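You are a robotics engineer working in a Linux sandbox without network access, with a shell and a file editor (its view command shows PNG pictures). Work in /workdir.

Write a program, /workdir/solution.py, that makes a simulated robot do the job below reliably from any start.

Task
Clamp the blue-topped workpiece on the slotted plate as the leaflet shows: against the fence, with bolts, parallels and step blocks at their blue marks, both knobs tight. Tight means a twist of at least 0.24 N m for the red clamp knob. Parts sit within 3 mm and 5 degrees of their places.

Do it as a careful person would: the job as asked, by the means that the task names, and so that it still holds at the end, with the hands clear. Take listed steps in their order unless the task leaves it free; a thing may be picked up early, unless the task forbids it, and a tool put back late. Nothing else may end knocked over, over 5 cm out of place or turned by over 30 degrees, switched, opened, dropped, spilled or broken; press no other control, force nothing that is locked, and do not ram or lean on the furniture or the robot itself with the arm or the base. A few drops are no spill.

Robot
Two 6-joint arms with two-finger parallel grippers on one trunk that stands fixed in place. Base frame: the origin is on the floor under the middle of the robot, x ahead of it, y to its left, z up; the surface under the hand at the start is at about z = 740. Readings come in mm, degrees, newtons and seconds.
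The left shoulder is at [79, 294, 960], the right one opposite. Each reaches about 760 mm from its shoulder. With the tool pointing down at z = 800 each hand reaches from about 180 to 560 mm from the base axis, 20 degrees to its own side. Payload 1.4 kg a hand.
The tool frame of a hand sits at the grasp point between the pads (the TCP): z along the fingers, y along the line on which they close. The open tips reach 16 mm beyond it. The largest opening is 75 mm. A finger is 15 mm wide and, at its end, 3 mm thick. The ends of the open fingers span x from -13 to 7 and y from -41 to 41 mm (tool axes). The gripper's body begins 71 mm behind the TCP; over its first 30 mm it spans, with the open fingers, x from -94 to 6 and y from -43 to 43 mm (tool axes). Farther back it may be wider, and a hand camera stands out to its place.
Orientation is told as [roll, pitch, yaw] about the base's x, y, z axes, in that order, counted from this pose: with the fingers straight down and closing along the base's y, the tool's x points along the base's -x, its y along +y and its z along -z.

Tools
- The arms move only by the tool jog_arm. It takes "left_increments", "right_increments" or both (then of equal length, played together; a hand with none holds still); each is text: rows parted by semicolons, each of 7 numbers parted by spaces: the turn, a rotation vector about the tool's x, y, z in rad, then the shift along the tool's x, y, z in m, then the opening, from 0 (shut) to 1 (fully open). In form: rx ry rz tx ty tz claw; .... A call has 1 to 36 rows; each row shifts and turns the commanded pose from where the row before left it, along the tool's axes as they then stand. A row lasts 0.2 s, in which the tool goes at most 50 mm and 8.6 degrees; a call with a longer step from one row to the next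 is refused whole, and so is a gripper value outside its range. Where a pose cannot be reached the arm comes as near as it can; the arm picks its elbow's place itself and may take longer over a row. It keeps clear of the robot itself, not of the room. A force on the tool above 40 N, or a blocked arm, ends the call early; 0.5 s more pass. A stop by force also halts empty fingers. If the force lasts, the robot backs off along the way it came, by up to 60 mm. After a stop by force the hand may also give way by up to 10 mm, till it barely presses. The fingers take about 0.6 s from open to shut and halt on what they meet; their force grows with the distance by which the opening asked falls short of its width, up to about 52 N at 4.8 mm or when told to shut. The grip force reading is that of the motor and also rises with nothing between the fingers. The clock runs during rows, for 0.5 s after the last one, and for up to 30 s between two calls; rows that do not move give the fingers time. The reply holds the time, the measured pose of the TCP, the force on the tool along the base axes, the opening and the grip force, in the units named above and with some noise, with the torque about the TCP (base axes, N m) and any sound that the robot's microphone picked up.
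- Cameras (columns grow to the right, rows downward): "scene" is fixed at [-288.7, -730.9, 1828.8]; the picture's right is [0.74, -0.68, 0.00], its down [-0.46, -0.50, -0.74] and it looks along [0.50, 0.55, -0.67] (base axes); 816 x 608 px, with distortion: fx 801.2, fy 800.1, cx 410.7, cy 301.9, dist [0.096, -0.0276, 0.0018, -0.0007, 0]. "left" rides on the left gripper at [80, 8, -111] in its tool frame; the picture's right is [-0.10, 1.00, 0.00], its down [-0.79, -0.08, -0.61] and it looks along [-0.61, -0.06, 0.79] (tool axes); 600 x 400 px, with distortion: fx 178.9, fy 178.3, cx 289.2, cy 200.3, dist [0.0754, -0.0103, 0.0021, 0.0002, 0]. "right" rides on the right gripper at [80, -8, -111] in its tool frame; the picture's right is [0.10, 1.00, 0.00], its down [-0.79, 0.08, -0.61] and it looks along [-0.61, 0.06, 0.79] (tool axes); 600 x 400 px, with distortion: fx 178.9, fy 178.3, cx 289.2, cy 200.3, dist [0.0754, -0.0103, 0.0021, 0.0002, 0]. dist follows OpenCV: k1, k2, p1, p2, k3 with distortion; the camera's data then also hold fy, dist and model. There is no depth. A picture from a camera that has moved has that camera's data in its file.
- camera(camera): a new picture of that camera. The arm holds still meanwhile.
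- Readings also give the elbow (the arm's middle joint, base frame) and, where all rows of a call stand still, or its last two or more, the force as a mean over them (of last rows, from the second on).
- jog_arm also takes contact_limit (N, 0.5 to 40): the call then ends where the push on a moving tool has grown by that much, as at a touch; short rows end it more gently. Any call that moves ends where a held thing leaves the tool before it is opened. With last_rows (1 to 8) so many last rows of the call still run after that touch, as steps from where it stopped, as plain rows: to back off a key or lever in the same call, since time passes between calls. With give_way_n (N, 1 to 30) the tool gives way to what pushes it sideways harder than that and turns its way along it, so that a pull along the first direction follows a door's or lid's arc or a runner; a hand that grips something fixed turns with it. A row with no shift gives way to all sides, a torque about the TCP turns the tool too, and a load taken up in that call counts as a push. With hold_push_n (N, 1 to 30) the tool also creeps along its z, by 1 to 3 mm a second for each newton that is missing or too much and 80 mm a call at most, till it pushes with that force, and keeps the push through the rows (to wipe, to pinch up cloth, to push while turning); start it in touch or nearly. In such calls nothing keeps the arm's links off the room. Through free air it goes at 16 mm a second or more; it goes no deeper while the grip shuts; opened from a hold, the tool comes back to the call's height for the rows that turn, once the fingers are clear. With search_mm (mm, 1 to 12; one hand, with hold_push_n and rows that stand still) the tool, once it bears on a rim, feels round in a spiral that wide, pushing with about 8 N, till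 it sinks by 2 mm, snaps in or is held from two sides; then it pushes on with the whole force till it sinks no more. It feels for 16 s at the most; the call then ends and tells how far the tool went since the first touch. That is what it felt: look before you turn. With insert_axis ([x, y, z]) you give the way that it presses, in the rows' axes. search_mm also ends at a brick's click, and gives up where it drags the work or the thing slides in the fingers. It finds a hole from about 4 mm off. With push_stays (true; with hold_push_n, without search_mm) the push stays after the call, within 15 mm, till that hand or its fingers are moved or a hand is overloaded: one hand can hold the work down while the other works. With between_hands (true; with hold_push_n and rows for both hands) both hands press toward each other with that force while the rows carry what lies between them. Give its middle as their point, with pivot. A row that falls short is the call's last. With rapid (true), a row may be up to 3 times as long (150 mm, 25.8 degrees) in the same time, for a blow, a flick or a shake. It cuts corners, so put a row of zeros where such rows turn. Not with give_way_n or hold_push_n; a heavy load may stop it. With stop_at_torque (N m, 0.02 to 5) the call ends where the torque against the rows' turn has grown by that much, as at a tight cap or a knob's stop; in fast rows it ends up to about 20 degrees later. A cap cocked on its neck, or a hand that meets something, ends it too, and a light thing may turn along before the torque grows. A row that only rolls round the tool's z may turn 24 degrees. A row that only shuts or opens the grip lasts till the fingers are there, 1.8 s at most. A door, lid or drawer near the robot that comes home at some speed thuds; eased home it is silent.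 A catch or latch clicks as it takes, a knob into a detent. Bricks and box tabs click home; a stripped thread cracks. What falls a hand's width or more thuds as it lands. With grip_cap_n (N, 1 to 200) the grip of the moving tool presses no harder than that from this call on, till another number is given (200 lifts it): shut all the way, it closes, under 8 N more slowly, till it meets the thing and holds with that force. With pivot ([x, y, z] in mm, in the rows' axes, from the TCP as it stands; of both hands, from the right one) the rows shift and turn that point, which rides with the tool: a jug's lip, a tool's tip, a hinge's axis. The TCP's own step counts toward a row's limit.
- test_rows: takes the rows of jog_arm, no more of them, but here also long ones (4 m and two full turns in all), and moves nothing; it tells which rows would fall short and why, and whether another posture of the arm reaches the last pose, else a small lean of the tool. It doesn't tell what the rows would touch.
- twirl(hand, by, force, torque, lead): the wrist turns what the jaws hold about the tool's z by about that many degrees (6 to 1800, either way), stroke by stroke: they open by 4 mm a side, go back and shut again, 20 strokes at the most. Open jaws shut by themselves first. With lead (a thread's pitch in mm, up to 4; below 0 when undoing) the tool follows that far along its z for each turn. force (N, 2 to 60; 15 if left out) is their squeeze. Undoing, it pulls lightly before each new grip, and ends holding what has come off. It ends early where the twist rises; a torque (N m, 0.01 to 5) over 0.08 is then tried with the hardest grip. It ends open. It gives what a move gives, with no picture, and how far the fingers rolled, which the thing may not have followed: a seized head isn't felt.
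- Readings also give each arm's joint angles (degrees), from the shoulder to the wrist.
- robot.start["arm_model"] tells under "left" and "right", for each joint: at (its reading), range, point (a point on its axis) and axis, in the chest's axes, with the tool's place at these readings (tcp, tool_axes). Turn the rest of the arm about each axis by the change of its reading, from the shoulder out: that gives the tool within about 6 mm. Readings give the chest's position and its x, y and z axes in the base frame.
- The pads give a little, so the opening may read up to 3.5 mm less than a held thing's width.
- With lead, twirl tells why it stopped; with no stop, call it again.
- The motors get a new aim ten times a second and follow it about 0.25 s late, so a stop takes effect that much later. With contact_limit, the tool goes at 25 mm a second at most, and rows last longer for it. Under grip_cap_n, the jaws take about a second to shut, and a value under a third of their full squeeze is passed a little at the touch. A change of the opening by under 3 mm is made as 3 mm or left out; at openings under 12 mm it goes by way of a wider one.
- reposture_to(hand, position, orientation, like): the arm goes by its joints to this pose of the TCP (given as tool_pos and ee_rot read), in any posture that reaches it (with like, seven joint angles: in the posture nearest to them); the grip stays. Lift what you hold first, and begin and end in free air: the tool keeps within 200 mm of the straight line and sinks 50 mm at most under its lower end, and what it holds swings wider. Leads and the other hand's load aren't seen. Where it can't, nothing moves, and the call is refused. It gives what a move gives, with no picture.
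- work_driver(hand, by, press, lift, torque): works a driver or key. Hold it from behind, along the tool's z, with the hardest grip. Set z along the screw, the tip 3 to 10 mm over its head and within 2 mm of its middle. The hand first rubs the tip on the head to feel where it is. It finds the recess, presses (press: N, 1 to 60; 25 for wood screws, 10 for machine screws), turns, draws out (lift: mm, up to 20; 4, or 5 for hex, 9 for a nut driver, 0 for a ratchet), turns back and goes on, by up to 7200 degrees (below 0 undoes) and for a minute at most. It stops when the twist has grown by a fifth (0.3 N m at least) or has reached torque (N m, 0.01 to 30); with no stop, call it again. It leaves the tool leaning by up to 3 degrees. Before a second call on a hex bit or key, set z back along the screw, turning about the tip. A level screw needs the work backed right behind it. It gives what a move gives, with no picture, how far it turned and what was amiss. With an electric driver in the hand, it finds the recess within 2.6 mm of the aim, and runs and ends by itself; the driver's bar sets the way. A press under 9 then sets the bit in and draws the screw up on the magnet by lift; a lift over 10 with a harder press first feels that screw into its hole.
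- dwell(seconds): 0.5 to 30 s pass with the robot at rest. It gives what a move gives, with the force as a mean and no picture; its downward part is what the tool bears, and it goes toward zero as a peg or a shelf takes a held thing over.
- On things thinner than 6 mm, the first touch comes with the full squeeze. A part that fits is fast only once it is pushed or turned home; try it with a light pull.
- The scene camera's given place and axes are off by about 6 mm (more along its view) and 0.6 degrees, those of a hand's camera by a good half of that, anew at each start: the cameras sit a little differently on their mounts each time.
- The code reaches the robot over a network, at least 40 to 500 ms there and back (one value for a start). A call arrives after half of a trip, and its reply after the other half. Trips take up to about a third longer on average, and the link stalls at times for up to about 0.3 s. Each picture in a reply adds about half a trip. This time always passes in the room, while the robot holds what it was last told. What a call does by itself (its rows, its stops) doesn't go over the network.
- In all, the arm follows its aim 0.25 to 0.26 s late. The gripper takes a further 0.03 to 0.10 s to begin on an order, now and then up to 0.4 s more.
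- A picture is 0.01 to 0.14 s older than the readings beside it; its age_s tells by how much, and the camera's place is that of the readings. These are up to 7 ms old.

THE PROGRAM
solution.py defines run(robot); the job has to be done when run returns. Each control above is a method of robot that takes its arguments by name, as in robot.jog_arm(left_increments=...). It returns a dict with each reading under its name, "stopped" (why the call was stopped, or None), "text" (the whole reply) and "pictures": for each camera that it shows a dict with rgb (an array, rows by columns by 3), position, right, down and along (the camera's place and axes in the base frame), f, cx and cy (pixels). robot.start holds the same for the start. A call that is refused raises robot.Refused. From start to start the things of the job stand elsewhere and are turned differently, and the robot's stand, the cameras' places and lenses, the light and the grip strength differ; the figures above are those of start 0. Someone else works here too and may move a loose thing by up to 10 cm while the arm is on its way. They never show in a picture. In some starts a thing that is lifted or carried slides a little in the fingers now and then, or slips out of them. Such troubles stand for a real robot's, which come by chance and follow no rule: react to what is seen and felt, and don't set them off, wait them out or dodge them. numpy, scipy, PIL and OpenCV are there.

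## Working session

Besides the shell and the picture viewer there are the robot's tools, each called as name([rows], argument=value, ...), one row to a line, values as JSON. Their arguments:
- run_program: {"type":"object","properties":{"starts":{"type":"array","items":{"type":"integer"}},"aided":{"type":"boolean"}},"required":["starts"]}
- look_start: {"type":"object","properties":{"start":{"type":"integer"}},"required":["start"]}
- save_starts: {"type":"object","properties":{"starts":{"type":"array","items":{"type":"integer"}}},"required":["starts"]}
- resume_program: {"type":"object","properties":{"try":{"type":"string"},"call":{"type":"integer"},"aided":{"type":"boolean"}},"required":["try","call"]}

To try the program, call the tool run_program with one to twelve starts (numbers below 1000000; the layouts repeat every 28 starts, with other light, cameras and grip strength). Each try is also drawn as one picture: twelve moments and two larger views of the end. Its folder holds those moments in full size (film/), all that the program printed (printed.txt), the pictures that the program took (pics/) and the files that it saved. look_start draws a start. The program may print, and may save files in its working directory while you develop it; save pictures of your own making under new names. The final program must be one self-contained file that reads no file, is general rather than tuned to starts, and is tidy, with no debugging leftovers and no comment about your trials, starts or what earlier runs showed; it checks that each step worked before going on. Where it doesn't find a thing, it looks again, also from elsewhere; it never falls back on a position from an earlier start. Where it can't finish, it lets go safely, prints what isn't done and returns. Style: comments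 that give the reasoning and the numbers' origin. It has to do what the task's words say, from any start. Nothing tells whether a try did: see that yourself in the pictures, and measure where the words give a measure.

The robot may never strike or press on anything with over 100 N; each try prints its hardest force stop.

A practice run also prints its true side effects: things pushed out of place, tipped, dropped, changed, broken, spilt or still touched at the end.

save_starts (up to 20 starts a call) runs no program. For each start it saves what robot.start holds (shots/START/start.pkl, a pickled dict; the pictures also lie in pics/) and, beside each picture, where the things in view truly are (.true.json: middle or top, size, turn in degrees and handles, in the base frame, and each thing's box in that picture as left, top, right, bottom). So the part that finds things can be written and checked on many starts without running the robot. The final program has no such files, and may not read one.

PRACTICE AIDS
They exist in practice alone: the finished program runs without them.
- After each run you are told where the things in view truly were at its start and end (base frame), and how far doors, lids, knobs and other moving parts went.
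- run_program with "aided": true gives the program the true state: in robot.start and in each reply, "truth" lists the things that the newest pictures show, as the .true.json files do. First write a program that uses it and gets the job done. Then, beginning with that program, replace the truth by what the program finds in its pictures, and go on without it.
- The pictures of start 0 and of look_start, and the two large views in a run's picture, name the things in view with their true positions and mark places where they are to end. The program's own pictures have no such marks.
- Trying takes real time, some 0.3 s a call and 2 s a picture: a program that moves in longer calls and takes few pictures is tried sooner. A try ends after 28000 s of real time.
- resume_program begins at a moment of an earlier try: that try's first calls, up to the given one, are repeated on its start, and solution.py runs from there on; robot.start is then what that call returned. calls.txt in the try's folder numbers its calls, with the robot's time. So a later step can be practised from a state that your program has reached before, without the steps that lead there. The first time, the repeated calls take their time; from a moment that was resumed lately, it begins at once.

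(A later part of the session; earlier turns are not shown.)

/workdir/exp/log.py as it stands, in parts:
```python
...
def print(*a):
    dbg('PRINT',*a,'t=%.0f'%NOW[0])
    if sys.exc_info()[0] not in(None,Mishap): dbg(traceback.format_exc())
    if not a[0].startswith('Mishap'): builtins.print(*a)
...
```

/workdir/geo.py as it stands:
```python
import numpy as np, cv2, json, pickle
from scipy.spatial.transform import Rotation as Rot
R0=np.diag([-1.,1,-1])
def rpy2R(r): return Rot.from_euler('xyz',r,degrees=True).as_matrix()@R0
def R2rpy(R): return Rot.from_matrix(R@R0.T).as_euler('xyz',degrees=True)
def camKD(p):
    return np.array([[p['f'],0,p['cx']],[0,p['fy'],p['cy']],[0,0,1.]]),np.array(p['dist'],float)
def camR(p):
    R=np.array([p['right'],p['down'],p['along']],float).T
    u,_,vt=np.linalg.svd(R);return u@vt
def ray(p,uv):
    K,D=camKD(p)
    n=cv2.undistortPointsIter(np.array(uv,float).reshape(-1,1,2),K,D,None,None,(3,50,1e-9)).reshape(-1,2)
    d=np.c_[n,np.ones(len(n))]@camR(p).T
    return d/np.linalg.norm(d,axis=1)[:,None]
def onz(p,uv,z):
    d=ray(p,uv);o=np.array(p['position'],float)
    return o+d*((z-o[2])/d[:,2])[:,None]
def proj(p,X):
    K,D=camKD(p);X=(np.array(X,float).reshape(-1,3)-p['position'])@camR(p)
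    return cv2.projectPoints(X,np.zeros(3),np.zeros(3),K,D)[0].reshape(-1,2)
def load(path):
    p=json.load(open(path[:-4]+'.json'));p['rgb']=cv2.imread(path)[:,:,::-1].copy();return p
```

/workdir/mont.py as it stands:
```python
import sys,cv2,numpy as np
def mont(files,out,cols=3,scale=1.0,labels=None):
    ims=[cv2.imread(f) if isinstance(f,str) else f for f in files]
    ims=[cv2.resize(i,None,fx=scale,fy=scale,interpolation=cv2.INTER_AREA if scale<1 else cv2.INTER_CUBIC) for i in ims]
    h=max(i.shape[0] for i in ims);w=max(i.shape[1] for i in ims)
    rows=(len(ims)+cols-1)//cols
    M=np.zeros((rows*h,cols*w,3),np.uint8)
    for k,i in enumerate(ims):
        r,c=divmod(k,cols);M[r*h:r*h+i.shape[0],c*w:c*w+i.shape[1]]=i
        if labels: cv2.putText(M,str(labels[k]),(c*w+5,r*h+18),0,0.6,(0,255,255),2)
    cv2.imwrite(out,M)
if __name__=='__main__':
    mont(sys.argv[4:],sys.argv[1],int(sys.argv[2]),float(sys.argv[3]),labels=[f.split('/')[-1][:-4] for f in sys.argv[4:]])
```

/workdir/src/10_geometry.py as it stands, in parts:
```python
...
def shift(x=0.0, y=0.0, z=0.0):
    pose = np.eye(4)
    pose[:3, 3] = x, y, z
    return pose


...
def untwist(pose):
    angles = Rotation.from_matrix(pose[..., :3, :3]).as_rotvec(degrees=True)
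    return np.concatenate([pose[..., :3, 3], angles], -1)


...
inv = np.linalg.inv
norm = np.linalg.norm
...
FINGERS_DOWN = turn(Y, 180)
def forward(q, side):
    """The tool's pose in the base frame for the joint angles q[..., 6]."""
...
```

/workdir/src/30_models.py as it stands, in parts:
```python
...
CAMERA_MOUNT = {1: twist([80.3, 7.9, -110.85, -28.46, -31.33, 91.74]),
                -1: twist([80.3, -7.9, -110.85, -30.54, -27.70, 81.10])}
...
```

```bash
cd /workdir; export OMP_NUM_THREADS=1; cat > tmp/a.py <<'E'
from dev import *
import glob
np.set_printoptions(precision=2,suppress=True,linewidth=200)
def jumps(run):
    L=pickle.load(open(run+'/log.pkl','rb'));Q=L['q']
    T=[float(l.split()[1]) for l in open(run+'/calls.txt')]
    out=[]
    for s in L['snaps']:
        t=T[min(s['call'],len(T))-1];side=1 if s['name']=='left' else -1
        R=Q[(Q[:,1]==side)&(Q[:,0]<t)]
        if not len(R) or t-R[-1,0]>3: continue
        r=R[-1];d=forward(s['q'],side)[:3,3]-forward(r[8:14],side)[:3,3]
        out.append((t,side,d,s['q']-r[8:14],s['q']))
    return out
for run in sorted(glob.glob('/workdir/runs/046*'))+sorted(glob.glob('/workdir/runs/042*')):
    J=jumps(run)
    print(run[-12:],*[ 'side %d med %.2f p90 %.2f max %.2f'%(sd,*np.percentile([norm(j[2]) for j in J if j[1]==sd],[50,90,100])) for sd in (1,-1)])
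for j in jumps('/workdir/runs/046_start164')[:130:2]: print('%.0f'%j[0],j[1],j[2],j[3],j[4].round())
E
python - < tmp/a.py; sed -n 1,200p src/10_geometry.py | grep -n -A45 "def forward" ; grep -n "SHOULDER\|CAMERA_MOUNT" src/*.py | head
```

```text
046_start110 side 1 med 0.62 p90 1.63 max 4.30 side -1 med 0.89 p90 1.94 max 3.23
046_start143 side 1 med 0.66 p90 1.69 max 4.12 side -1 med 1.12 p90 2.05 max 4.93
046_start146 side 1 med 0.73 p90 1.97 max 7.98 side -1 med 0.84 p90 2.22 max 5.58
046_start149 side 1 med 0.66 p90 2.42 max 10.15 side -1 med 1.15 p90 2.48 max 7.22
046_start152 side 1 med 0.71 p90 1.79 max 5.38 side -1 med 0.99 p90 2.24 max 11.19
046_start156 side 1 med 0.64 p90 1.78 max 6.53 side -1 med 1.04 p90 1.98 max 5.02
046_start158 side 1 med 0.64 p90 1.26 max 2.24 side -1 med 1.08 p90 1.47 max 4.07
046_start159 side 1 med 0.80 p90 4.58 max 60.09 side -1 med 1.08 p90 5.43 max 61.60
046_start160 side 1 med 0.75 p90 1.61 max 3.72 side -1 med 1.27 p90 1.98 max 5.38
046_start163 side 1 med 0.68 p90 1.36 max 3.00 side -1 med 1.16 p90 1.70 max 5.47
046_start164 side 1 med 3.93 p90 4.28 max 7.84 side -1 med 1.14 p90 3.58 max 5.68
046_start165 side 1 med 0.51 p90 1.06 max 3.48 side -1 med 0.94 p90 1.56 max 6.21
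042_start110 side 1 med 0.81 p90 2.14 max 3.26 side -1 med 0.79 p90 1.40 max 4.29
042_start118 side 1 med 0.95 p90 2.38 max 10.36 side -1 med 1.27 p90 2.17 max 31.57
042_start121 side 1 med 0.87 p90 6.52 max 27.52 side -1 med 1.12 p90 4.14 max 8.96
042_start128 side 1 med 0.82 p90 2.63 max 6.83 side -1 med 1.23 p90 3.39 max 7.22
042_start130 side 1 med 0.83 p90 1.37 max 7.55 side -1 med 1.16 p90 1.60 max 4.93
042_start131 side 1 med 0.89 p90 5.78 max 59.98 side -1 med 1.11 p90 4.69 max 60.78
042_start132 side 1 med 0.69 p90 2.91 max 54.71 side -1 med 1.01 p90 3.16 max 54.17
042_start135 side 1 med 0.85 p90 2.42 max 50.33 side -1 med 1.01 p90 2.11 max 48.40
042_start137 side 1 med 0.57 p90 1.16 max 4.04 side -1 med 0.95 p90 1.59 max 8.17
042_start138 side 1 med 0.74 p90 1.64 max 4.81 side -1 med 1.28 p90 2.43 max 6.64
/042_start93 side 1 med 0.62 p90 3.09 max 10.49 side -1 med 1.06 p90 3.24 max 10.18
/042_start96 side 1 med 0.68 p90 2.13 max 6.35 side -1 med 1.25 p90 2.84 max 8.56
10 1 [ 2.31 -0.63 -2.98] [-0.1   0.58 -0.1  -0.45 -0.04 -0.13] [28. 20. 86. 75. 90. 28.]
18 1 [ 2.22 -1.28 -1.94] [-0.13  0.68 -0.59 -0.05 -0.15 -0.2 ] [46. 29. 88. 39. 96. 16.]
28 1 [ 3.33  1.2  -2.41] [-0.37  0.62 -0.56 -0.13 -0.1  -0.35] [ 37.  50.  54.  67. 100.  68.]
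39 1 [ 1.56  0.89 -3.52] [-0.26  0.63 -0.02 -0.45 -0.01 -0.23] [ 29.  25. 108.  48.  72.  74.]
49 1 [-0.7  -0.46 -6.71] [ 0.01  1.23 -0.14 -0.47 -0.01 -0.02] [-27.  40. 102.  49.  65.  61.]
59 1 [-0.65  1.79 -6.33] [-0.2   0.47  0.54 -0.58 -0.05 -0.17] [ 10.  52.  64.  57.  72. 102.]
77 -1 [ 0.31  0.74 -0.19] [ 0.07  0.07 -0.06 -0.1   0.08  0.11] [ 42.  37.  64.  67. 104.  40.]
85 -1 [ 0.49  0.51 -0.4 ] [ 0.01  0.25 -0.33  0.13  0.02  0.08] [ 41.  36.  75.  52.  84. -18.]
95 -1 [-0.57  0.93 -0.24] [ 0.16  0.1  -0.11  0.08  0.09  0.15] [ 47.  21. 110.  16. 110.  25.]
105 -1 [-0.19  0.66 -0.13] [ 0.15 -0.06  0.1  -0.05  0.04  0.23] [ -9.   8. 126.  49.  91.  21.]
113 -1 [0.35 0.85 0.64] [ 0.13  0.05 -0.24  0.22  0.05  0.2 ] [-8. 49. 64. 70. 91. 82.]
150 -1 [-0.97 -0.    0.08] [ 0.09 -0.43  0.75 -0.6   0.19 -0.34] [  5.  41.  82.  55. 110.  79.]
166 -1 [-0.39  0.92 -0.74] [ 0.12  0.06  0.08 -0.05  0.03  0.2 ] [ 6. 42. 76. 57. 91.  3.]
180 -1 [-0.52  0.81 -0.15] [ 0.11 -0.06  0.15 -0.06  0.03  0.16] [ 6. 44. 79. 52. 90.  3.]
189 -1 [-0.38  0.82 -0.12] [ 0.13  0.03 -0.02  0.02  0.03  0.17] [26. 41. 93. 43. 96. 26.]
200 -1 [-0.29  0.74 -0.13] [ 0.1   0.05 -0.05  0.03 -0.    0.13] [26. 41. 94. 42. 95. 26.]
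243 -1 [-0.47  0.85 -0.21] [ 0.12  0.11 -0.16  0.07  0.05  0.16] [43. 62. 39. 79. 97. 42.]
263 1 [-0.62 -2.9  -1.64] [ 0.31  0.49 -0.45 -0.05  0.05  0.2 ] [ 44.  40.  87.  34.  76. -43.]
282 -1 [-0.84  1.05 -0.98] [ 0.16 -0.01  0.26 -0.08  0.11  0.26] [ -4.  41.  83.  51. 110.  70.]
293 -1 [-0.51  0.63 -0.24] [ 0.08 -0.11  0.25 -0.14  0.02  0.13] [-2. 44. 74. 57. 90. -5.]
321 -1 [-1.99 -0.21 -2.89] [ 0.1   0.26  0.33 -0.18  0.03  0.15] [26. 38. 93. 46. 97. 27.]
328 -1 [-0.4   1.06  0.09] [ 0.16  0.02 -0.05  0.06  0.02  0.19] [27. 40. 94. 42. 96. 27.]
353 -1 [-0.54  1.01  0.03] [ 0.15  0.01 -0.03  0.02  0.02  0.16] [35. 48. 80. 49. 97. 35.]
364 -1 [-3.04 -1.04 -4.5 ] [0.12 0.45 0.25 0.18 0.05 0.19] [ 35.  42.  83.  45. 105.  48.]
375 -1 [-1.78 -1.17 -2.88] [-0.1   0.27  0.3  -0.16  0.03 -0.01] [ 12.  26. 116.  20.  56. -56.]
392 -1 [-0.47  0.72 -0.52] [ 0.12  0.11 -0.04  0.03  0.    0.14] [ 20.  35.  98.  46.  84. -65.]
401 -1 [-0.24  0.84 -0.01] [ 0.12  0.04 -0.06  0.04 -0.01  0.15] [ 19.  34.  96.  51.  83. -64.]
408 -1 [-0.14  0.78  0.08] [ 0.09  0.11 -0.22  0.11  0.03  0.12] [ 39.  55.  62.  61.  84. -51.]
435 1 [ 3.14 -3.97 -2.94] [ 0.07  1.26 -1.5   0.09 -0.06  0.01] [42. 47. 79. 21. 89. -0.]
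446 1 [ 3.02  1.4  -1.37] [-0.58  0.49 -0.16 -0.74 -0.19 -0.77] [ 28.   9. 133.  24. 120.  72.]
459 1 [ 1.74 -2.2  -1.75] [ 0.27  1.04 -0.47 -0.44  0.    0.25] [ 22.  -3. 149.   8.  83. -18.]
476 1 [ 2.74 -2.87 -1.51] [ 0.4   1.09 -0.51 -0.67  0.08  0.24] [ 21.  -3. 149.  10.  83. -18.]
486 1 [ 3.65 -0.64 -1.58] [-0.34  0.63 -0.66 -0.14 -0.14 -0.38] [ 52.  39.  94.  28. 108.  52.]
495 1 [ 3.31 -0.79 -1.68] [-0.29  0.65 -0.68 -0.1  -0.13 -0.37] [ 52.  40.  94.  28. 107.  52.]
503 1 [ 4.17 -0.05 -1.43] [-0.44  0.61 -0.67 -0.1  -0.16 -0.43] [ 52.  39.  94.  28. 108.  52.]
511 1 [ 3.5  -0.77 -1.66] [-0.32  0.66 -0.7  -0.1  -0.16 -0.36] [ 52.  39.  94.  27. 108.  51.]
518 1 [ 3.72 -0.67 -1.48] [-0.35  0.63 -0.71 -0.11 -0.17 -0.41] [ 52.  39.  94.  28. 108.  52.]
529 1 [ 3.47 -0.53 -1.42] [-0.35  0.59 -0.64 -0.11 -0.19 -0.37] [ 51.  39.  94.  28. 108.  52.]
539 1 [ 3.59 -0.66 -1.49] [-0.33  0.6  -0.64 -0.17 -0.14 -0.37] [ 51.  40.  93.  28. 108.  52.]
558 1 [ 3.27 -0.72 -1.96] [-0.3   0.68 -0.68 -0.11 -0.15 -0.34] [ 51.  39.  93.  28. 107.  52.]
574 1 [ 3.43 -0.78 -1.61] [-0.31  0.68 -0.74 -0.05 -0.18 -0.34] [ 50.  37.  90.  32. 107.  51.]
594 -1 [0.29 1.2  0.56] [ 0.08  0.1  -0.32  0.12 -0.04  0.17] [ 42.  42.  84.  57.  70. -93.]
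605 -1 [-0.77  0.61 -0.46] [ 0.14  0.02  0.08 -0.07  0.11  0.22] [40. 34. 99. 20. 95.  9.]
615 -1 [-0.19  0.83  0.08] [ 0.12  0.06 -0.13  0.09  0.07  0.17] [ 44.  33. 105.  29. 106.  41.]
628 -1 [-0.45  0.96 -0.38] [ 0.16  0.11 -0.08  0.01  0.07  0.21] [ 44.  33. 106.  26. 106.  42.]
636 -1 [-0.4   1.03  0.09] [ 0.17  0.08 -0.16  0.12  0.09  0.16] [ 44.  31. 104.  30. 106.  42.]
647 -1 [-0.41  1.01  0.03] [ 0.12  0.1  -0.17  0.07 -0.04  0.13] [ 43.  42.  85.  56.  70. -92.]
665 1 [ 4.05  0.74 -1.16] [-0.15  0.81 -0.92 -0.04 -0.17 -0.24] [  1.  28. 109.  12. 106.  28.]
675 1 [ 3.31 -0.25 -1.76] [ 0.01  0.83 -0.82  0.02 -0.08 -0.02] [ -1.  27. 122.   5.  92.   4.]
697 1 [ 3.25 -0.98 -1.6 ] [-0.28  0.67 -0.62 -0.18 -0.16 -0.3 ] [ 48.  29. 102.  29. 107.  48.]
710 1 [ 3.7  -0.86 -1.13] [-0.33  0.63 -0.71 -0.1  -0.15 -0.43] [ 49.  33. 105.  21. 108.  48.]
720 1 [ 3.74 -0.63 -1.42] [-0.37  0.64 -0.67 -0.15 -0.21 -0.44] [ 49.  33. 106.  21. 108.  48.]
734 1 [ 3.55 -0.57 -1.36] [-0.36  0.65 -0.73 -0.02 -0.2  -0.36] [ 48.  33. 105.  21. 107.  47.]
749 1 [ 3.6  -0.75 -1.48] [-0.34  0.67 -0.71 -0.1  -0.2  -0.4 ] [ 48.  34. 105.  21. 107.  47.]
763 1 [ 3.6  -0.33 -1.54] [-0.35  0.64 -0.64 -0.11 -0.13 -0.35] [ 48.  33. 105.  21. 106.  47.]
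780 1 [ 3.46 -0.94 -1.53] [-0.3   0.67 -0.69 -0.14 -0.16 -0.33] [ 48.  34. 105.  21. 106.  47.]
789 1 [ 3.54 -0.63 -1.65] [-0.34  0.68 -0.67 -0.14 -0.19 -0.39] [ 48.  33. 104.  22. 106.  47.]
810 1 [ 3.56 -0.45 -1.69] [-0.35  0.65 -0.63 -0.17 -0.17 -0.41] [ 48.  34. 104.  22. 107.  47.]
823 1 [-1.15 -2.41 -0.99] [ 0.33  0.24 -0.15 -0.21  0.05  0.25] [ 44.  39.  89.  38.  63. -72.]
843 -1 [-3.16 -1.67 -2.67] [ 0.1   0.08  0.53 -0.01 -0.04  0.16] [ 43.  42.  85.  51.  71. -76.]
864 1 [ 2.68 -4.1  -1.67] [ 0.15  1.05 -1.31  0.2   0.11  0.17] [44. 36. 94. 16. 98. 14.]
880 1 [ 3.18 -1.04 -1.68] [-0.27  0.7  -0.69 -0.11 -0.18 -0.36] [ 48.  31. 102.  26. 107.  47.]
896 1 [ 3.79 -0.67 -1.75] [-0.35  0.71 -0.69 -0.17 -0.15 -0.4 ] [ 49.  33. 104.  23. 107.  48.]
907 1 [ 3.53 -0.62 -1.43] [-0.34  0.65 -0.67 -0.11 -0.17 -0.41] [ 49.  32. 105.  22. 108.  48.]
915 1 [ 3.3  -0.69 -1.4 ] [-0.34  0.62 -0.66 -0.09 -0.24 -0.38] [ 48.  33. 105.  22. 107.  47.]
88:def forward(q, side):
89-    """The tool's pose in the base frame for the joint angles q[..., 6]."""
90-    return (shift(*SHOULDER * [1, side, 1]) @ turn(Z, -side * q[..., 0]) @ shift(SHOULDER_OFFSET)
91-            @ turn(Y, q[..., 1]) @ shift(z=UPPER_ARM)
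92-            @ turn(Y, q[..., 2]) @ shift(-ELBOW_OFFSET, 0, FOREARM)
93-            @ turn(Y, q[..., 3]) @ shift(z=WRIST)
94-            @ turn(X, -side * (q[..., 4] - 90)) @ turn(Z, -side * q[..., 5])
95-            @ shift(TCP_OFFSET, 0, HAND))
96-
97-
98-def backward(pose, side):
99-    """Joint angles (elbow up) for tool poses; NaN where the arm is too short."""
100-    wrist = (pose @ [-TCP_OFFSET, 0, -HAND, 1])[..., :3] - SHOULDER * [1, side, 1]
101-    azimuth = np.degrees(np.arctan2(wrist[..., 1], wrist[..., 0]))
102-    m = turn(Z, -azimuth) @ pose
103-    pitch = np.arctan2(m[..., 0, 2], m[..., 2, 2]) % (2 * np.pi)
104-    out = np.hypot(wrist[..., 0], wrist[..., 1]) - SHOULDER_OFFSET - WRIST * np.sin(pitch)
105-    up = wrist[..., 2] - WRIST * np.cos(pitch)
106-    lower = np.hypot(FOREARM, ELBOW_OFFSET)
107-    cos = (out ** 2 + up ** 2 - UPPER_ARM ** 2 - lower ** 2) / (2 * UPPER_ARM * lower)
108-    bend = np.arccos(np.where(abs(cos) <= 1, cos, np.nan))
109-    lift = np.arctan2(out, up) - np.arctan2(lower * np.sin(bend), UPPER_ARM + lower * cos)
110-    elbow = bend + np.arctan2(ELBOW_OFFSET, FOREARM)
111-    rest = np.degrees([lift, elbow, pitch - lift - elbow,
112-                       np.pi / 2 + side * np.arcsin(m[..., 1, 2].clip(-1, 1)),
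113-                       -side * np.arctan2(m[..., 1, 0], m[..., 1, 1])])
114-    return np.stack([-side * azimuth, *rest], -1)
115-
116-
117-def joint_room(q):
118-    """Degrees to the nearest joint limit; negative where the pose is out of reach."""
119-    return np.nan_to_num(np.minimum(q - JOINT_MIN, JOINT_MAX - q).min(-1), nan=-99.0)
120-
121-
122-def jacobian(function, x, step=1e-3):
123-    """Derivative of a pose by the numbers x, as twists in the pose's own axes."""
124-    home = inv(function(x))
125-    return untwist(np.array([home @ function(x + e) for e in np.eye(len(x)) * step])).T / step
src/10_geometry.py:79:SHOULDER = np.array([60.0, 300.0, 960.0])
src/10_geometry.py:80:UPPER_ARM, FOREARM, ELBOW_OFFSET, SHOULDER_OFFSET = 264.0, 245.0, 60.0, 20.0
src/10_geometry.py:90:    return (shift(*SHOULDER * [1, side, 1]) @ turn(Z, -side * q[..., 0]) @ shift(SHOULDER_OFFSET)
src/10_geometry.py:100:    wrist = (pose @ [-TCP_OFFSET, 0, -HAND, 1])[..., :3] - SHOULDER * [1, side, 1]
src/10_geometry.py:104:    out = np.hypot(wrist[..., 0], wrist[..., 1]) - SHOULDER_OFFSET - WRIST * np.sin(pitch)
src/30_models.py:9:CAMERA_MOUNT = {1: twist([80.3, 7.9, -110.85, -28.46, -31.33, 91.74]),
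src/30_models.py:44:    *[apply(mount, grid([-11, 0, 11], [-11, 0, 11], [-24, -13, -2])) for mount in CAMERA_MOUNT.values()],
src/50_arm.py:49:        return CAMERA_MOUNT[self.side] @ twist(state[self.CAMERA])
src/50_arm.py:110:    SHOULDER_LIFT = 1  # the joint that moves a hand most nearly up and down
src/50_arm.py:162:        return apply(self.model.base(), SHOULDER[None] * [1, self.side, 1])[0]
```

```bash
cd /workdir; export OMP_NUM_THREADS=1; ls shots | tr '\n' ' '; ls runs/046_start164/pics | head -5; cat runs/046_start164/pics/$(ls runs/046_start164/pics | grep json | head -1); sed -n 1,58p src/30_models.py; cat src/70_rig.py
```

```text
0 1 10 11 12 13 14 15 16 17 18 19 2 20 21 22 23 24 25 26 27 3 4 5 6 7 8 9 000_left.json
000_left.png
000_right.json
000_right.png
000_scene.json
{"position": [237.1, 119.5, 1073.3], "right": [0.0989, 0.9951, -0.0044], "down": [0.7825, -0.075, 0.6181], "along": [0.6147, -0.0646, -0.7862], "f": 178.9, "cx": 289.2, "cy": 200.3, "fy": 178.3, "dist": [0.0754, -0.0103, 0.0021, 0.0002, 0], "model": "radial", "age_s": 0.039}

# ---------------------------------------------------------------- the hand
# Tool frame. The finger's outline was triangulated from the hand camera at several openings;
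# the body's box is the one in the robot's description, with 4 mm to spare.

MAX_OPENING = 75.0
FINGER_FRONT, FINGER_TIP, FINGER_END = 6.4, 16.0, -7.0
CAMERA_MOUNT = {1: twist([80.3, 7.9, -110.85, -28.46, -31.33, 91.74]),
                -1: twist([80.3, -7.9, -110.85, -30.54, -27.70, 81.10])}


def finger_solid(margin):
    """The finger on the +y side, with its pad in the plane y = 0."""
    sections = [box(back - margin, FINGER_FRONT + margin, 0, thickness + margin, z, z)
                for z, back, thickness in ((FINGER_TIP + margin, FINGER_END, 2.6), (8, -11, 3.9),
                                           (-12, -29.5, 7.5), (-72, -88, 32))]
    return Solid(*[np.vstack(pair) for pair in zip(sections, sections[1:])])


def finger_marks(opening):
    """The fingers' outline as the hand's camera sees it."""
    front = FINGER_FRONT
    lines = ([(front, 3.13, 12), (front, 7.47, -12.2), (front, 16.64, -34), (front, 24.05, -52)],
             [(-10.9, 0, 8), (-17.1, 0, 1), (-34, 1.2, -17)],
             [(front, 0.2, 14.6), (front, 2.1, 14.6)])
    marks = Marks(1.2)
    for line in lines:
        for side in (1, -1):
            marks.add((np.array(line) + [0, opening / 2, 0]) * [1, side, 1])
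    return marks


FINGER_SHADOW = finger_solid(1.2)
MIRROR = np.diag([1.0, -1, 1, 1])
BODY = Solid(box(-98, 10, -52, 52, -105, -58), rod(38, -250, -105, x=-TCP_OFFSET, sides=12))


# Points that stand for the hand in collision checks. The camera is a 22 mm cube on a stalk.
FINGER_SKIN = np.vstack([(skin := finger_solid(0).skin(2.5))[skin[:, 2] > -8],
                         (skin := finger_solid(0).skin(4.5))[skin[:, 2] <= -8]])
BODY_SKIN = np.vstack([
    Solid(box(-94, 6, -44, 44, -92, -64)).skin(12), grid([-94, -80], np.linspace(-44, 44, 9), [-51]),
    *[apply(mount, grid([-11, 0, 11], [-11, 0, 11], [-24, -13, -2])) for mount in CAMERA_MOUNT.values()],
    along(np.array([80, 0, -116]), np.array([-14, 0, -116]), 10),
    circle(75, -190, x=-TCP_OFFSET, sides=12)])
# The few that come nearest to the table as the hand tilts, each with its headroom.
HAND_OUTLINE = np.array([(FINGER_FRONT, 0, FINGER_TIP + 0.5, 1), (FINGER_END, 0, FINGER_TIP + 0.5, 1),
                         (106, 0, -120, 1), (-96, 0, -50, 1)])
# Balls (x, y, z, radius) that the robot keeps off its own body; they were mapped with test_rows.
GUARD_BALLS = np.array([(x, side * y, z, radius) for side in (1, -1) for x, y, z, radius in (
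    (0, 40, 10, 27), (-10, 40, -10, 46), (-20, 40, -50, 64), (-90, 40, -80, 46), (85, 0, -130, 42))])


def hand_blockers(tool, opening):
    return [(FINGER_SHADOW, tool @ shift(y=opening / 2)), (BODY, tool),
            (FINGER_SHADOW, tool @ MIRROR @ shift(y=opening / 2))]



# ---------------------------------------------------------------- looking and getting about

PARKED = np.array([-35.0, 0.0, 100.0, 75.0, 90.0, -30.0])  # out to the arm's own side
CRUISE = TABLE + 46  # above any part that someone may have put in the way


def hand_poses(headings, tilts):
    """Tool orientations with level closing axis: turned about z, then the fingers tipped forward."""
    pairs = grid(headings, tilts)
    return turn(Z, pairs[:, 0]) @ FINGERS_DOWN @ turn(Y, -pairs[:, 1]), pairs


def body_room(q):
    """By how many mm the hand stays out of the robot's guard round its beam and its shoulder,
    and its camera away from the upper arm."""
    tool = forward(q, 1)
    balls = apply(tool, GUARD_BALLS[:, :3])
    beam = norm((balls[..., ::2] - [140, 850]).clip(0), axis=-1)
    post = norm((balls - SHOULDER + [0, 0, 60]).clip([-np.inf, -np.inf, 0]), axis=-1) - 60
    upper_arm = shift(*SHOULDER) @ turn(Z, -q[..., 0]) @ shift(SHOULDER_OFFSET) @ turn(Y, q[..., 1])
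    camera = (inv(upper_arm) @ tool @ CAMERA_MOUNT[1])[..., :3, 3]
    camera[..., Z] -= camera[..., Z].clip(-60, UPPER_ARM)
    return np.minimum((np.minimum(beam, post) - GUARD_BALLS[:, 3]).min(-1), norm(camera, axis=-1) - 95)


def comfort(q, slack=0):
    """A cost that grows near the joints' limits; infinite where the arm has no room to trim or
    comes too close to the robot itself."""
    room = joint_room(q)
    cost, sound = np.full(room.shape, np.inf), room > 3 - slack
    cost[sound] = np.where(body_room(q[sound]) > -slack, 8 / np.maximum(room[sound], 3), np.inf)
    return cost


def stretch(q):
    """From 0 to 1, how nearly straight the arm is; then it jerks by 3 mm instead of 1."""
    return ramp(np.nan_to_num(q[..., 2]), 55, 35)


def joint_path(waypoints):
    """Points about two degrees apart on the straight joint moves through the waypoints."""
    return np.vstack([np.linspace(a, b, int(abs(b - a).max() / 2) + 2)
                      for a, b in zip(waypoints, waypoints[1:])])


class Rig:
    """The two arms with their cameras, and the bench as far as it is known."""

    def __init__(self, robot):
        self.arms = [Arm(robot, "left"), Arm(robot, "right")]
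        self.bench = Bench()

    def other(self, arm):
        return self.arms[arm is self.arms[0]]

    def snap(self, arm, search=False):
        """Take a picture and, where it shows enough of the plate, calibrate the arm by it."""
        picture, model = arm.picture(), arm.model

        def plate_in_camera(state):
            return inv(model.tool(arm.q, arm.play, state) @ model.mount(state))

        def view(locked=False):
            blockers = hand_blockers(arm.tool, arm.width + 0.4 if arm.load else arm.opening)
            return View(picture, inv(plate_in_camera(model.state)), blockers, arm.brown, locked)

        others = self.bench.solids()[1:]
        if arm.load:
            others.append((arm.load.kind.solid, arm.tool @ arm.hold))
        first = view()
        if search:
            loose = np.diag([6, 6, 10, 3, 3, 2.0])
            fit = best_fit([first], PLATE_MARKS, plate_guesses(first), loose)
            fit = Fit([first], PLATE_MARKS, fit.pose, loose)
        else:
            fit = Fit([first], PLATE_MARKS, np.eye(4), 1.5 * model.doubt(plate_in_camera), others)
        if fit.count <= 150 or fit.support <= 0.5:
            return first
        model.absorb(plate_in_camera, inv(first.pose) @ fit.pose, fit.information)
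        return view(locked=True)

    def see_fingers(self, arm):
        """Find how the camera sits on its mount, from the fingers' outline."""
        model = arm.model

        def hand_in_camera(state):
            return inv(model.mount(state))

        view = View(arm.picture(), model.mount())
        basis = 1.5 * model.doubt(hand_in_camera)
        fit = Fit([view], finger_marks(arm.opening), np.eye(4), basis)
        if fit.support > 0.5:
            model.absorb(hand_in_camera, inv(view.pose) @ fit.pose, fit.information)

    def calibrate(self, arm):
        """Find the plate, then learn the arm's errors from views of it all round."""
        self.other(arm).follow([PARKED], 34)
        for x, y in ((330, 130), (300, 40), (380, 200), (260, 130)):
            arm.follow([backward(shift(x, arm.side * y, 965) @ FINGERS_DOWN, arm.side)], 34)
            arm.synchronise()
            for opening in (25, MAX_OPENING):
                arm.grip(opening)
                self.see_fingers(arm)
            if self.snap(arm, search=True).locked:
                break
        else:
            raise Mishap("the slotted plate was not found")
        self.bench.fixtures[BEAM] = arm.model.base()
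        views = []
        for heading, tilt, distance in ((0, 20, 270), (-25, 35, 250), (-60, 20, 230),
                                        (35, 15, 220), (-20, 50, 200)):
            for view in self.look(arm, (0, 0, 0), distance, heading=heading * arm.side, tilt=tilt):
                views.append(view if view.locked else self.snap(arm, search=True))
        self.bench.fixtures[BEAM] = arm.model.base()
        arm.brown[:] = table_brown(views)

    def room(self, arm, relief, tools, headroom):
        """Sideways room of the hand and its load."""
        room = relief.hand_room(tools, arm.opening, headroom)
        if arm.load:
            room = np.minimum(room, relief.room(apply(tools @ arm.hold, arm.load.kind.skin), headroom))
        return room

    def rise(self, arm, q, height):
        """Waypoints from q upward; aslant where the arm cannot go straight up."""
        tool = arm.model.tool(q)
        inward = unit((arm.shoulder - tool[:3, 3]) * [1, 1, 0])
        for slant in (0, 0.4, -0.4, 0.9, -0.9):
            offsets = np.outer(np.linspace(0, height, height // 25 + 2), slant * inward + [0, 0, 1])
            path = arm.joints(np.array([shift(*offset) @ tool for offset in offsets[1:]]))
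            if np.isfinite(comfort(path, 2)).all():
                return list(path)
        return []

    def route(self, arm, goal):
        """The lowest way to the joint angles `goal` that has room, or else the roomiest."""
        relief, options = self.bench.relief(floor=CRUISE), []
        between = np.r_[(arm.q[0] + goal[0]) / 2, 10, 95, 70, 90, (arm.q[5] + goal[5]) / 2]
        for height, detour in [(h, []) for h in (0, 20, 45, 75, 110, 160)] + [(75, [between])]:
            up, down = ([q, *self.rise(arm, q, height)] if height else [q] for q in (arm.q, goal))
            path = joint_path([up[-1], *detour, down[-1]])
            room = self.room(arm, relief, arm.model.tool(path), 7)
            # Each end has been judged by itself, so only the way between them counts.
            away = np.minimum(abs(path - arm.q).max(1), abs(path - goal).max(1)) > 1.5
            faults = (room[away] < 5).sum() + 3 * np.isinf(comfort(path[away], 3)).sum()
            options.append((faults, [*up[1:], *detour, *down[::-1]]))
            if not faults:
                break
        return min(options, key=lambda option: option[0])[1]

    def travel(self, arm, goal):
        """Go to the joint angles `goal`, with the other arm out of the way."""
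        if goal is not PARKED and abs(self.other(arm).q - PARKED).max() > 10:
            self.travel(self.other(arm), PARKED)
        arm.follow(self.route(arm, goal), 34)
        arm.synchronise()

    def viewpoint(self, arm, point, distance, radius=40, heading=None, tilt=0, avoid=()):
        """Joint angles from which the camera sees `point` clear of the fingers, or None.

        The line of sight is about `tilt` from the vertical, and unlike those of the views in
        `avoid`.
        """
        poses, pairs = hand_poses(np.arange(-180, 180, 15), np.arange(-30, 61, 10))
        # Between the picture's upper edge and the fingertips there are 44 degrees of free sight.
        half = min(np.degrees(np.arctan(radius / distance)), 21)
        down = np.tan(np.radians(np.linspace(half - 5, 35 - half, 3)))
        rays = unit(np.array([(-x, y, 1) for x in down for y in (-0.45, 0, 0.45)]))
        mount = arm.model.mount()[:3, 3]
        tools = np.repeat(poses, len(rays), 0)
        pairs, rays = np.repeat(pairs, len(rays), 0), np.tile(rays, (len(poses), 1))
        sight = np.einsum("nij,nj->ni", tools[:, :3, :3], rays)
        tools[:, :3, 3] = point - distance * sight - tools[:, :3, :3] @ mount
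        q = arm.joints(tools)
        cost = comfort(q) + arm.distrust(q) + abs(np.nan_to_num(q) - arm.q).max(1) / 120 + abs(rays[:, 1])
        cost += abs(np.degrees(np.arccos(-sight[:, 2].clip(-1, 1))) - tilt) / 15
        if heading is not None:
            cost += abs((pairs[:, 0] - heading + 180) % 360 - 180) / 20
        for view in avoid:
            cost += 4 * np.exp(-(norm(sight - unit(point - view.eye), axis=1) / 0.5) ** 2)
        for solid, pose in self.bench.fixtures.items():
            eyes = apply(inv(pose), point - distance * sight)
            middle, front = apply(inv(pose), point + [[0, 0, 5], [-radius / 2, 0, 5]])
            cost[solid.hides(eyes, middle)] += np.inf if solid is BEAM else 2
            cost[solid.hides(eyes, front)] += 4 if solid is BEAM else 2
        best = np.argsort(cost)[:min(300, np.isfinite(cost).sum())]
        best = best[self.room(arm, self.bench.relief(floor=CRUISE), tools[best], 10) >= 12]
        return q[best[0]] if len(best) else None

    def look(self, arm, point, distance, **wishes):
        """A list with one view of the point; it is empty where the arm has no view of it."""
        for extra in (0, 30, 70, 130):
            q = self.viewpoint(arm, np.array(point, float), distance + extra, **wishes)
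            if q is not None:
                with contextlib.suppress(Mishap):  # an arm that is stopped tries from farther off
                    self.travel(arm, q)
                    return [self.snap(arm)]
        return []
```

save_starts(starts=[164,149,163,110,159,158,165,143,160,156,146,152])

```text
shots/164: start.pkl, pics/000_scene.true.json, pics/000_right.true.json, pics/000_left.true.json
shots/149: start.pkl, pics/000_scene.true.json, pics/000_right.true.json, pics/000_left.true.json
shots/163: start.pkl, pics/000_scene.true.json, pics/000_right.true.json, pics/000_left.true.json
shots/110: start.pkl, pics/000_scene.true.json, pics/000_right.true.json, pics/000_left.true.json
shots/159: start.pkl, pics/000_scene.true.json, pics/000_right.true.json, pics/000_left.true.json
shots/158: start.pkl, pics/000_scene.true.json, pics/000_right.true.json, pics/000_left.true.json
shots/165: start.pkl, pics/000_scene.true.json, pics/000_right.true.json, pics/000_left.true.json
shots/143: start.pkl, pics/000_scene.true.json, pics/000_right.true.json, pics/000_left.true.json
shots/160: start.pkl, pics/000_scene.true.json, pics/000_right.true.json, pics/000_left.true.json
shots/156: start.pkl, pics/000_scene.true.json, pics/000_right.true.json, pics/000_left.true.json
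shots/146: start.pkl, pics/000_scene.true.json, pics/000_right.true.json, pics/000_left.true.json
shots/152: start.pkl, pics/000_scene.true.json, pics/000_right.true.json, pics/000_left.true.json
```

```bash
cd /workdir; export OMP_NUM_THREADS=1; cat > tmp/a.py <<'E'
from dev import *
import glob,os
np.set_printoptions(precision=2,suppress=True,linewidth=220)
for s in sorted(map(int,os.listdir('/workdir/shots'))):
    S=pickle.load(open(f'/workdir/shots/{s}/start.pkl','rb'));o=[]
    for name,side in(('left',1),('right',-1)):
        q=np.delete(S[name+'_joint angles'],2)
        pose=shift(*S[name+'_tool_pos']);pose[:3,:3]=Rotation.from_euler('xyz',S[name+'_ee_rot'],True).as_matrix();pose=pose@FINGERS_DOWN
        p=S['pictures'][name];cam=shift(*p['position']);cam[:3,:3]=Rotation.from_matrix(np.c_[p['right'],p['down'],p['along']]).as_matrix()
        o+=[untwist(inv(forward(q,side))@pose).round(1),untwist(inv(pose)@cam@inv(CAMERA_MOUNT[side])).round(1)]
    print(s,*o,S['chest position'],round(p['f'],1))
print(S['arm_model']['left'])
E
python - < tmp/a.py
```

```text
0 [-0.3 -0.4 -0.2  0.1 -0.1 -0. ] [-0.   0.9  0.  -0.   0.  -0.1] [ 0.1  0.   0.2 -0.1  0.1 -0.1] [ 0.8  0.2  0.2 -0.1 -0.  -0.1] [-0.0, -0.0, 960.2] 178.9
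1 [ 0.4 -0.4  0.1  0.1  0.1  0. ] [ 0.3  0.6 -0.1 -0.1 -0.  -0. ] [-0.6 -0.3 -0.2  0.  -0.  -0.1] [ 0.5 -0.7 -0.1 -0.  -0.1  0.1] [0.1, -0.2, 959.9] 178.9
2 [ 0.2 -0.  -0.1 -0.  -0.   0. ] [ 0.  -0.8 -0.1  0.1 -0.   0.1] [-0.4 -0.3  0.2  0.1 -0.  -0. ] [-0.6  0.5 -0.   0.  -0.   0. ] [0.1, -0.2, 960.1] 178.9
3 [-0.4  0.1 -0.2 -0.1 -0.1  0. ] [ 0.9 -0.7  0.1  0.1  0.   0.1] [-0.3 -0.  -0.2 -0.1 -0.   0.1] [-0.6 -0.1  0.4  0.1  0.1 -0. ] [0.0, 0.0, 960.0] 178.9
4 [ 0.  -0.  -0.2 -0.  -0.1  0.1] [ 0.8 -0.4 -0.2  0.1  0.1 -0. ] [-0.2 -0.4 -0.3  0.  -0.  -0. ] [-0.4 -0.5  0.2  0.1 -0.  -0. ] [0.2, 0.1, 960.0] 178.9
5 [-0.3  0.  -0.5 -0.1 -0.   0. ] [ 0.9  0.2  0.3 -0.  -0.1  0.1] [-0.4 -0.  -0.1  0.  -0.  -0. ] [-0.8 -0.8 -0.  -0.1 -0.1 -0. ] [0.1, -0.1, 960.1] 178.9
6 [ 0.   0.1 -0.1 -0.  -0.  -0. ] [0.2 0.5 0.  0.  0.  0. ] [ 0.1  0.  -0.1 -0.   0.   0. ] [ 0.6 -0.8  0.1 -0.  -0.  -0. ] [0.1, 0.0, 960.1] 178.9
7 [ 0.  -0.   0.1 -0.1  0.   0.1] [ 0.8 -0.1 -0.   0.  -0.   0. ] [ 0.4  0.3 -0.1 -0.   0.   0. ] [-0.7 -1.   0.  -0.  -0.   0. ] [0.0, -0.0, 959.8] 178.9
8 [ 0.  -0.   0.3  0.   0.1  0. ] [ 0.  -0.7 -0.1  0.  -0.   0.1] [ 0.1 -0.1 -0.1  0.1  0.   0. ] [-0.3  1.2  0.2 -0.1 -0.   0.1] [0.1, -0.1, 960.1] 178.9
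9 [ 0.4  0.3  0.2 -0.1  0.1  0. ] [ 0.1 -0.6  0.4  0.1 -0.   0.1] [-0.   0.  -0.3 -0.   0.1 -0. ] [ 0.6  1.   0.2  0.  -0.1  0.1] [-0.1, -0.1, 960.0] 178.9
10 [-0.2 -0.1  0.1 -0.1  0.1  0. ] [ 0.8  0.1 -0.3  0.  -0.   0.1] [-0.1  0.3 -0.1 -0.   0.  -0. ] [ 0.2 -1.3 -0.2 -0.  -0.   0. ] [0.0, -0.1, 960.0] 178.9
11 [ 0.1 -0.3 -0.1  0.   0.   0.1] [-0.5 -0.5  0.   0.1 -0.1 -0. ] [ 0.3 -0.2  0.   0.   0.  -0. ] [-0.   1.1 -0.1  0.  -0.1 -0.1] [0.0, -0.1, 959.9] 178.9
12 [-0.2  0.3 -0.3  0.  -0.   0. ] [-0.3 -0.5 -0.2 -0.  -0.   0.2] [ 0.3 -0.2 -0.1  0.   0.   0. ] [ 0.5  0.8  0.  -0.  -0.   0.1] [0.1, 0.0, 960.1] 178.9
13 [ 0.1  0.   0.3 -0.   0.1  0. ] [-0.1 -0.7 -0.2  0.1  0.  -0. ] [ 0.   0.2 -0.1  0.  -0.  -0. ] [ 0.3  0.3 -0.   0.1 -0.   0. ] [-0.0, 0.0, 960.0] 178.9
14 [ 0.5  0.1  0.4 -0.1  0.1  0. ] [ 0.3 -0.2 -0.2  0.   0.   0. ] [ 0.4 -0.1 -0.1  0.   0.   0. ] [-0.7 -0.3  0.  -0.   0.  -0. ] [0.0, -0.1, 959.9] 178.9
15 [ 0.  -0.   0.2  0.   0.1  0. ] [ 0.3  0.6 -0.   0.1  0.  -0. ] [-0.2 -0.1  0.2  0.  -0.   0.1] [ 0.8 -0.4 -0.2 -0.   0.1 -0.1] [-0.2, 0.1, 960.0] 178.9
16 [-0.1  0.  -0.2  0.   0.   0. ] [ 0.5  0.3 -0.  -0.1 -0.   0. ] [-0.3 -0.2  0.1 -0.  -0.   0.1] [ 0.3 -0.1 -0.3 -0.2  0.  -0. ] [0.0, 0.1, 960.0] 178.9
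17 [ 0.1  0.5 -0.  -0.  -0.1 -0. ] [ 0.1 -0.9  0.2  0.  -0.   0.1] [-0.1  0.1 -0.3 -0.  -0.1  0.1] [-0.8  0.3  0.3  0.  -0.1 -0. ] [-0.2, 0.1, 960.2] 178.9
18 [-0.1  0.3 -0.1 -0.1 -0.   0. ] [ 0.8 -0.5 -0.   0.1  0.   0. ] [ 0.3 -0.   0.3 -0.1  0.1 -0. ] [-0.9  0.   0.2  0.  -0.  -0. ] [0.0, 0.0, 959.9] 178.9
19 [ 0.  -0.1 -0.2  0.  -0.   0. ] [-0.4 -0.6 -0.  -0.  -0.   0.1] [ 0.1  0.2  0.2  0.   0.1 -0. ] [-0.1  1.3 -0.1 -0.1 -0.1  0. ] [-0.2, -0.1, 960.0] 178.9
20 [-0.2 -0.  -0.1  0.1 -0.  -0. ] [-0.1  0.5 -0.  -0.  -0.   0. ] [ 0.2 -0.2  0.4  0.   0.1 -0. ] [ 1.1  0.  -0.4 -0.1 -0.1  0. ] [0.0, 0.1, 960.0] 178.9
21 [ 0.6  0.3  0.1 -0.   0.1  0. ] [-0.2 -0.2 -0.4  0.1 -0.   0. ] [-0.2  0.3  0.1 -0.  -0.1 -0. ] [ 0.8  0.4 -0.   0.   0.  -0.1] [0.1, 0.1, 960.0] 178.9
22 [-0.1  0.1 -0.3 -0.  -0.   0. ] [ 0.3 -0.2 -0.2  0.1  0.   0.1] [-0.1  0.2 -0.  -0.   0.   0. ] [ 0.3 -1.   0.3  0.1  0.   0.1] [-0.2, 0.1, 960.0] 178.9
23 [ 0.3 -0.1  0.3  0.   0.   0. ] [ 0.4  0.4 -0.2 -0.   0.   0.1] [-0.1 -0.2  0.2  0.   0.   0. ] [ 0.  -1.1  0.1 -0.  -0.   0. ] [0.1, 0.0, 960.1] 178.9
24 [ 0.3 -0.   0.2 -0.   0.   0.1] [-0.5 -0.4 -0.2  0.  -0.   0. ] [-0.  -0.1 -0.3 -0.  -0.   0. ] [ 0.2  0.7 -0.2  0.1 -0.1 -0. ] [-0.2, -0.0, 959.9] 178.9
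25 [-0.1 -0.   0.3  0.  -0.  -0. ] [0.5 0.2 0.2 0.1 0.  0. ] [-0.1 -0.   0.1  0.  -0.  -0. ] [-0.1 -1.1 -0.2  0.  -0.   0. ] [0.0, -0.1, 960.0] 178.9
26 [-0.   0.2 -0.1  0.  -0.1  0. ] [-0.3 -0.6 -0.1  0.   0.1  0.1] [-0.   0.2 -0.2  0.  -0.   0. ] [0.8 0.5 0.1 0.  0.  0.1] [-0.0, 0.1, 960.1] 178.9
27 [ 0.1 -0.  -0.3  0.1 -0.   0. ] [ 0.7  0.2 -0.1 -0.1 -0.  -0. ] [-0.2  0.2 -0.1 -0.1 -0.1 -0. ] [-0.8 -0.8  0.1 -0.1 -0.1 -0. ] [-0.2, 0.1, 960.2] 178.9
110 [ 0.2  0.  -0.1  0.  -0.   0.1] [ 0.6 -0.4  0.1 -0.1  0.1 -0.1] [ 0.  -0.4 -0.3  0.  -0.1  0.1] [-0.8  0.1  0.  -0.   0.  -0.1] [-0.0, 0.1, 960.0] 178.9
143 [ 0.2 -0.1  0.2 -0.1  0.1  0. ] [ 0.5  0.  -0.3  0.1 -0.1  0.1] [0.1 0.1 0.2 0.  0.  0. ] [-0.6 -0.4 -0.4 -0.  -0.1  0. ] [-0.1, 0.0, 959.8] 178.9
146 [-0.1  0.3  0.2  0.  -0.   0. ] [ 0.2 -0.5 -0.4 -0.1  0.1  0.1] [-0.2 -0.1  0.1 -0.   0.   0. ] [-0.5  0.1  0.  -0.   0.   0.1] [0.0, -0.0, 960.0] 178.9
149 [-0.1 -0.2 -0.2  0.  -0.1  0. ] [ 0.2  0.5  0.1 -0.   0.   0.2] [-0.1 -0.  -0.3  0.   0.  -0.1] [ 0.9 -0.8  0.2 -0.  -0.   0.1] [0.1, -0.0, 960.0] 178.9
152 [-0.1  0.   0.2  0.1  0.   0. ] [-0.3 -0.2 -0.2 -0.  -0.2  0.1] [ 0.   0.4  0.2 -0.   0.   0. ] [ 0.7  0.6 -0.2 -0.  -0.1  0.1] [0.0, 0.0, 960.0] 178.9
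156 [ 0.2 -0.   0.3  0.   0.1  0. ] [-0.5  0.5 -0.4 -0.  -0.1  0.1] [ 0.3 -0.4  0.2  0.1  0.1  0. ] [ 0.5 -0.2 -0.2 -0.1 -0.1  0. ] [-0.1, -0.1, 960.0] 178.9
158 [-0.1 -0.3 -0.3  0.  -0.1  0.1] [ 0.3  0.1 -0.2  0.  -0.1  0. ] [ 0.2  0.1 -0.  -0.   0.1 -0. ] [-0.1 -1.3 -0.2  0.1 -0.1  0. ] [0.0, 0.2, 960.1] 178.9
159 [-0.1  0.2 -0.5  0.  -0.  -0. ] [-0.1  0.3  0.1 -0.1 -0.1  0.1] [-0.1  0.3 -0.2 -0.1 -0.   0. ] [ 1.  -0.7 -0.1 -0.  -0.  -0. ] [-0.1, -0.1, 960.1] 178.9
160 [ 0.3 -0.2 -0.1  0.1 -0.   0.1] [ 0.2 -0.6  0.1  0.   0.  -0.1] [-0.  -0.   0.1 -0.   0.1 -0. ] [-0.9  1.2 -0.1  0.1 -0.1 -0.1] [0.0, 0.1, 960.0] 178.9
163 [ 0.   0.3 -0.3 -0.   0.   0. ] [ 0.5 -0.4 -0.2 -0.  -0.   0. ] [ 0.   0.4 -0.1 -0.1  0.1  0. ] [-0.8  0.3  0.2 -0.  -0.   0. ] [-0.1, -0.0, 960.1] 178.9
164 [-0.4 -0.1 -0.3  0.1 -0.1 -0.1] [-2.5 -0.7  2.8  0.  -0.   0.1] [0.  0.  0.1 0.1 0.  0. ] [ 0.3  0.8 -0.  -0.  -0.   0.1] [0.1, -0.0, 959.8] 178.9
165 [ 0.1 -0.4 -0.2  0.  -0.  -0. ] [-0.4 -0.2  0.   0.1  0.   0.1] [ 0.2 -0.1 -0.1 -0.1 -0.   0.1] [ 0.4  0.8  0.1  0.1  0.  -0.1] [0.0, 0.1, 959.9] 178.9
{'at': [43.55, 15.78, 0.0, 89.79, 74.08, 89.48, 43.33], 'range': [[-148.0, 173.0], [-88.0, 118.0], [0.0, 0.0], [2.0, 175.0], [-88.0, 88.0], [2.0, 178.0], [-118.0, 118.0]], 'point': [[60.0, 300.0, -40.9], [74.5, 286.2, 0.0], [74.5, 286.2, 0.0], [126.5, 236.7, 254.1], [309.2, 63.1, 246.1], [338.2, 35.5, 172.3], [309.5, 62.4, 136.8]], 'axis': [[0.0, 0.0, -1.0], [0.689, 0.7248, 0.0], [0.0, 0.0, 0.0], [0.689, 0.7248, 0.0], [0.689, 0.7248, 0.0], [0.7248, -0.6889, 0.0061], [0.0018, 0.0107, 0.9999]], 'slides': [False, False, False, False, False, False, False], 'tcp': [265.3, 61.1, 5.9], 'tool_axes': [[-1.0, 0.0039, 0.0017], [0.0039, 0.9999, -0.0107], [-0.0018, -0.0107, -0.9999]]}
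```

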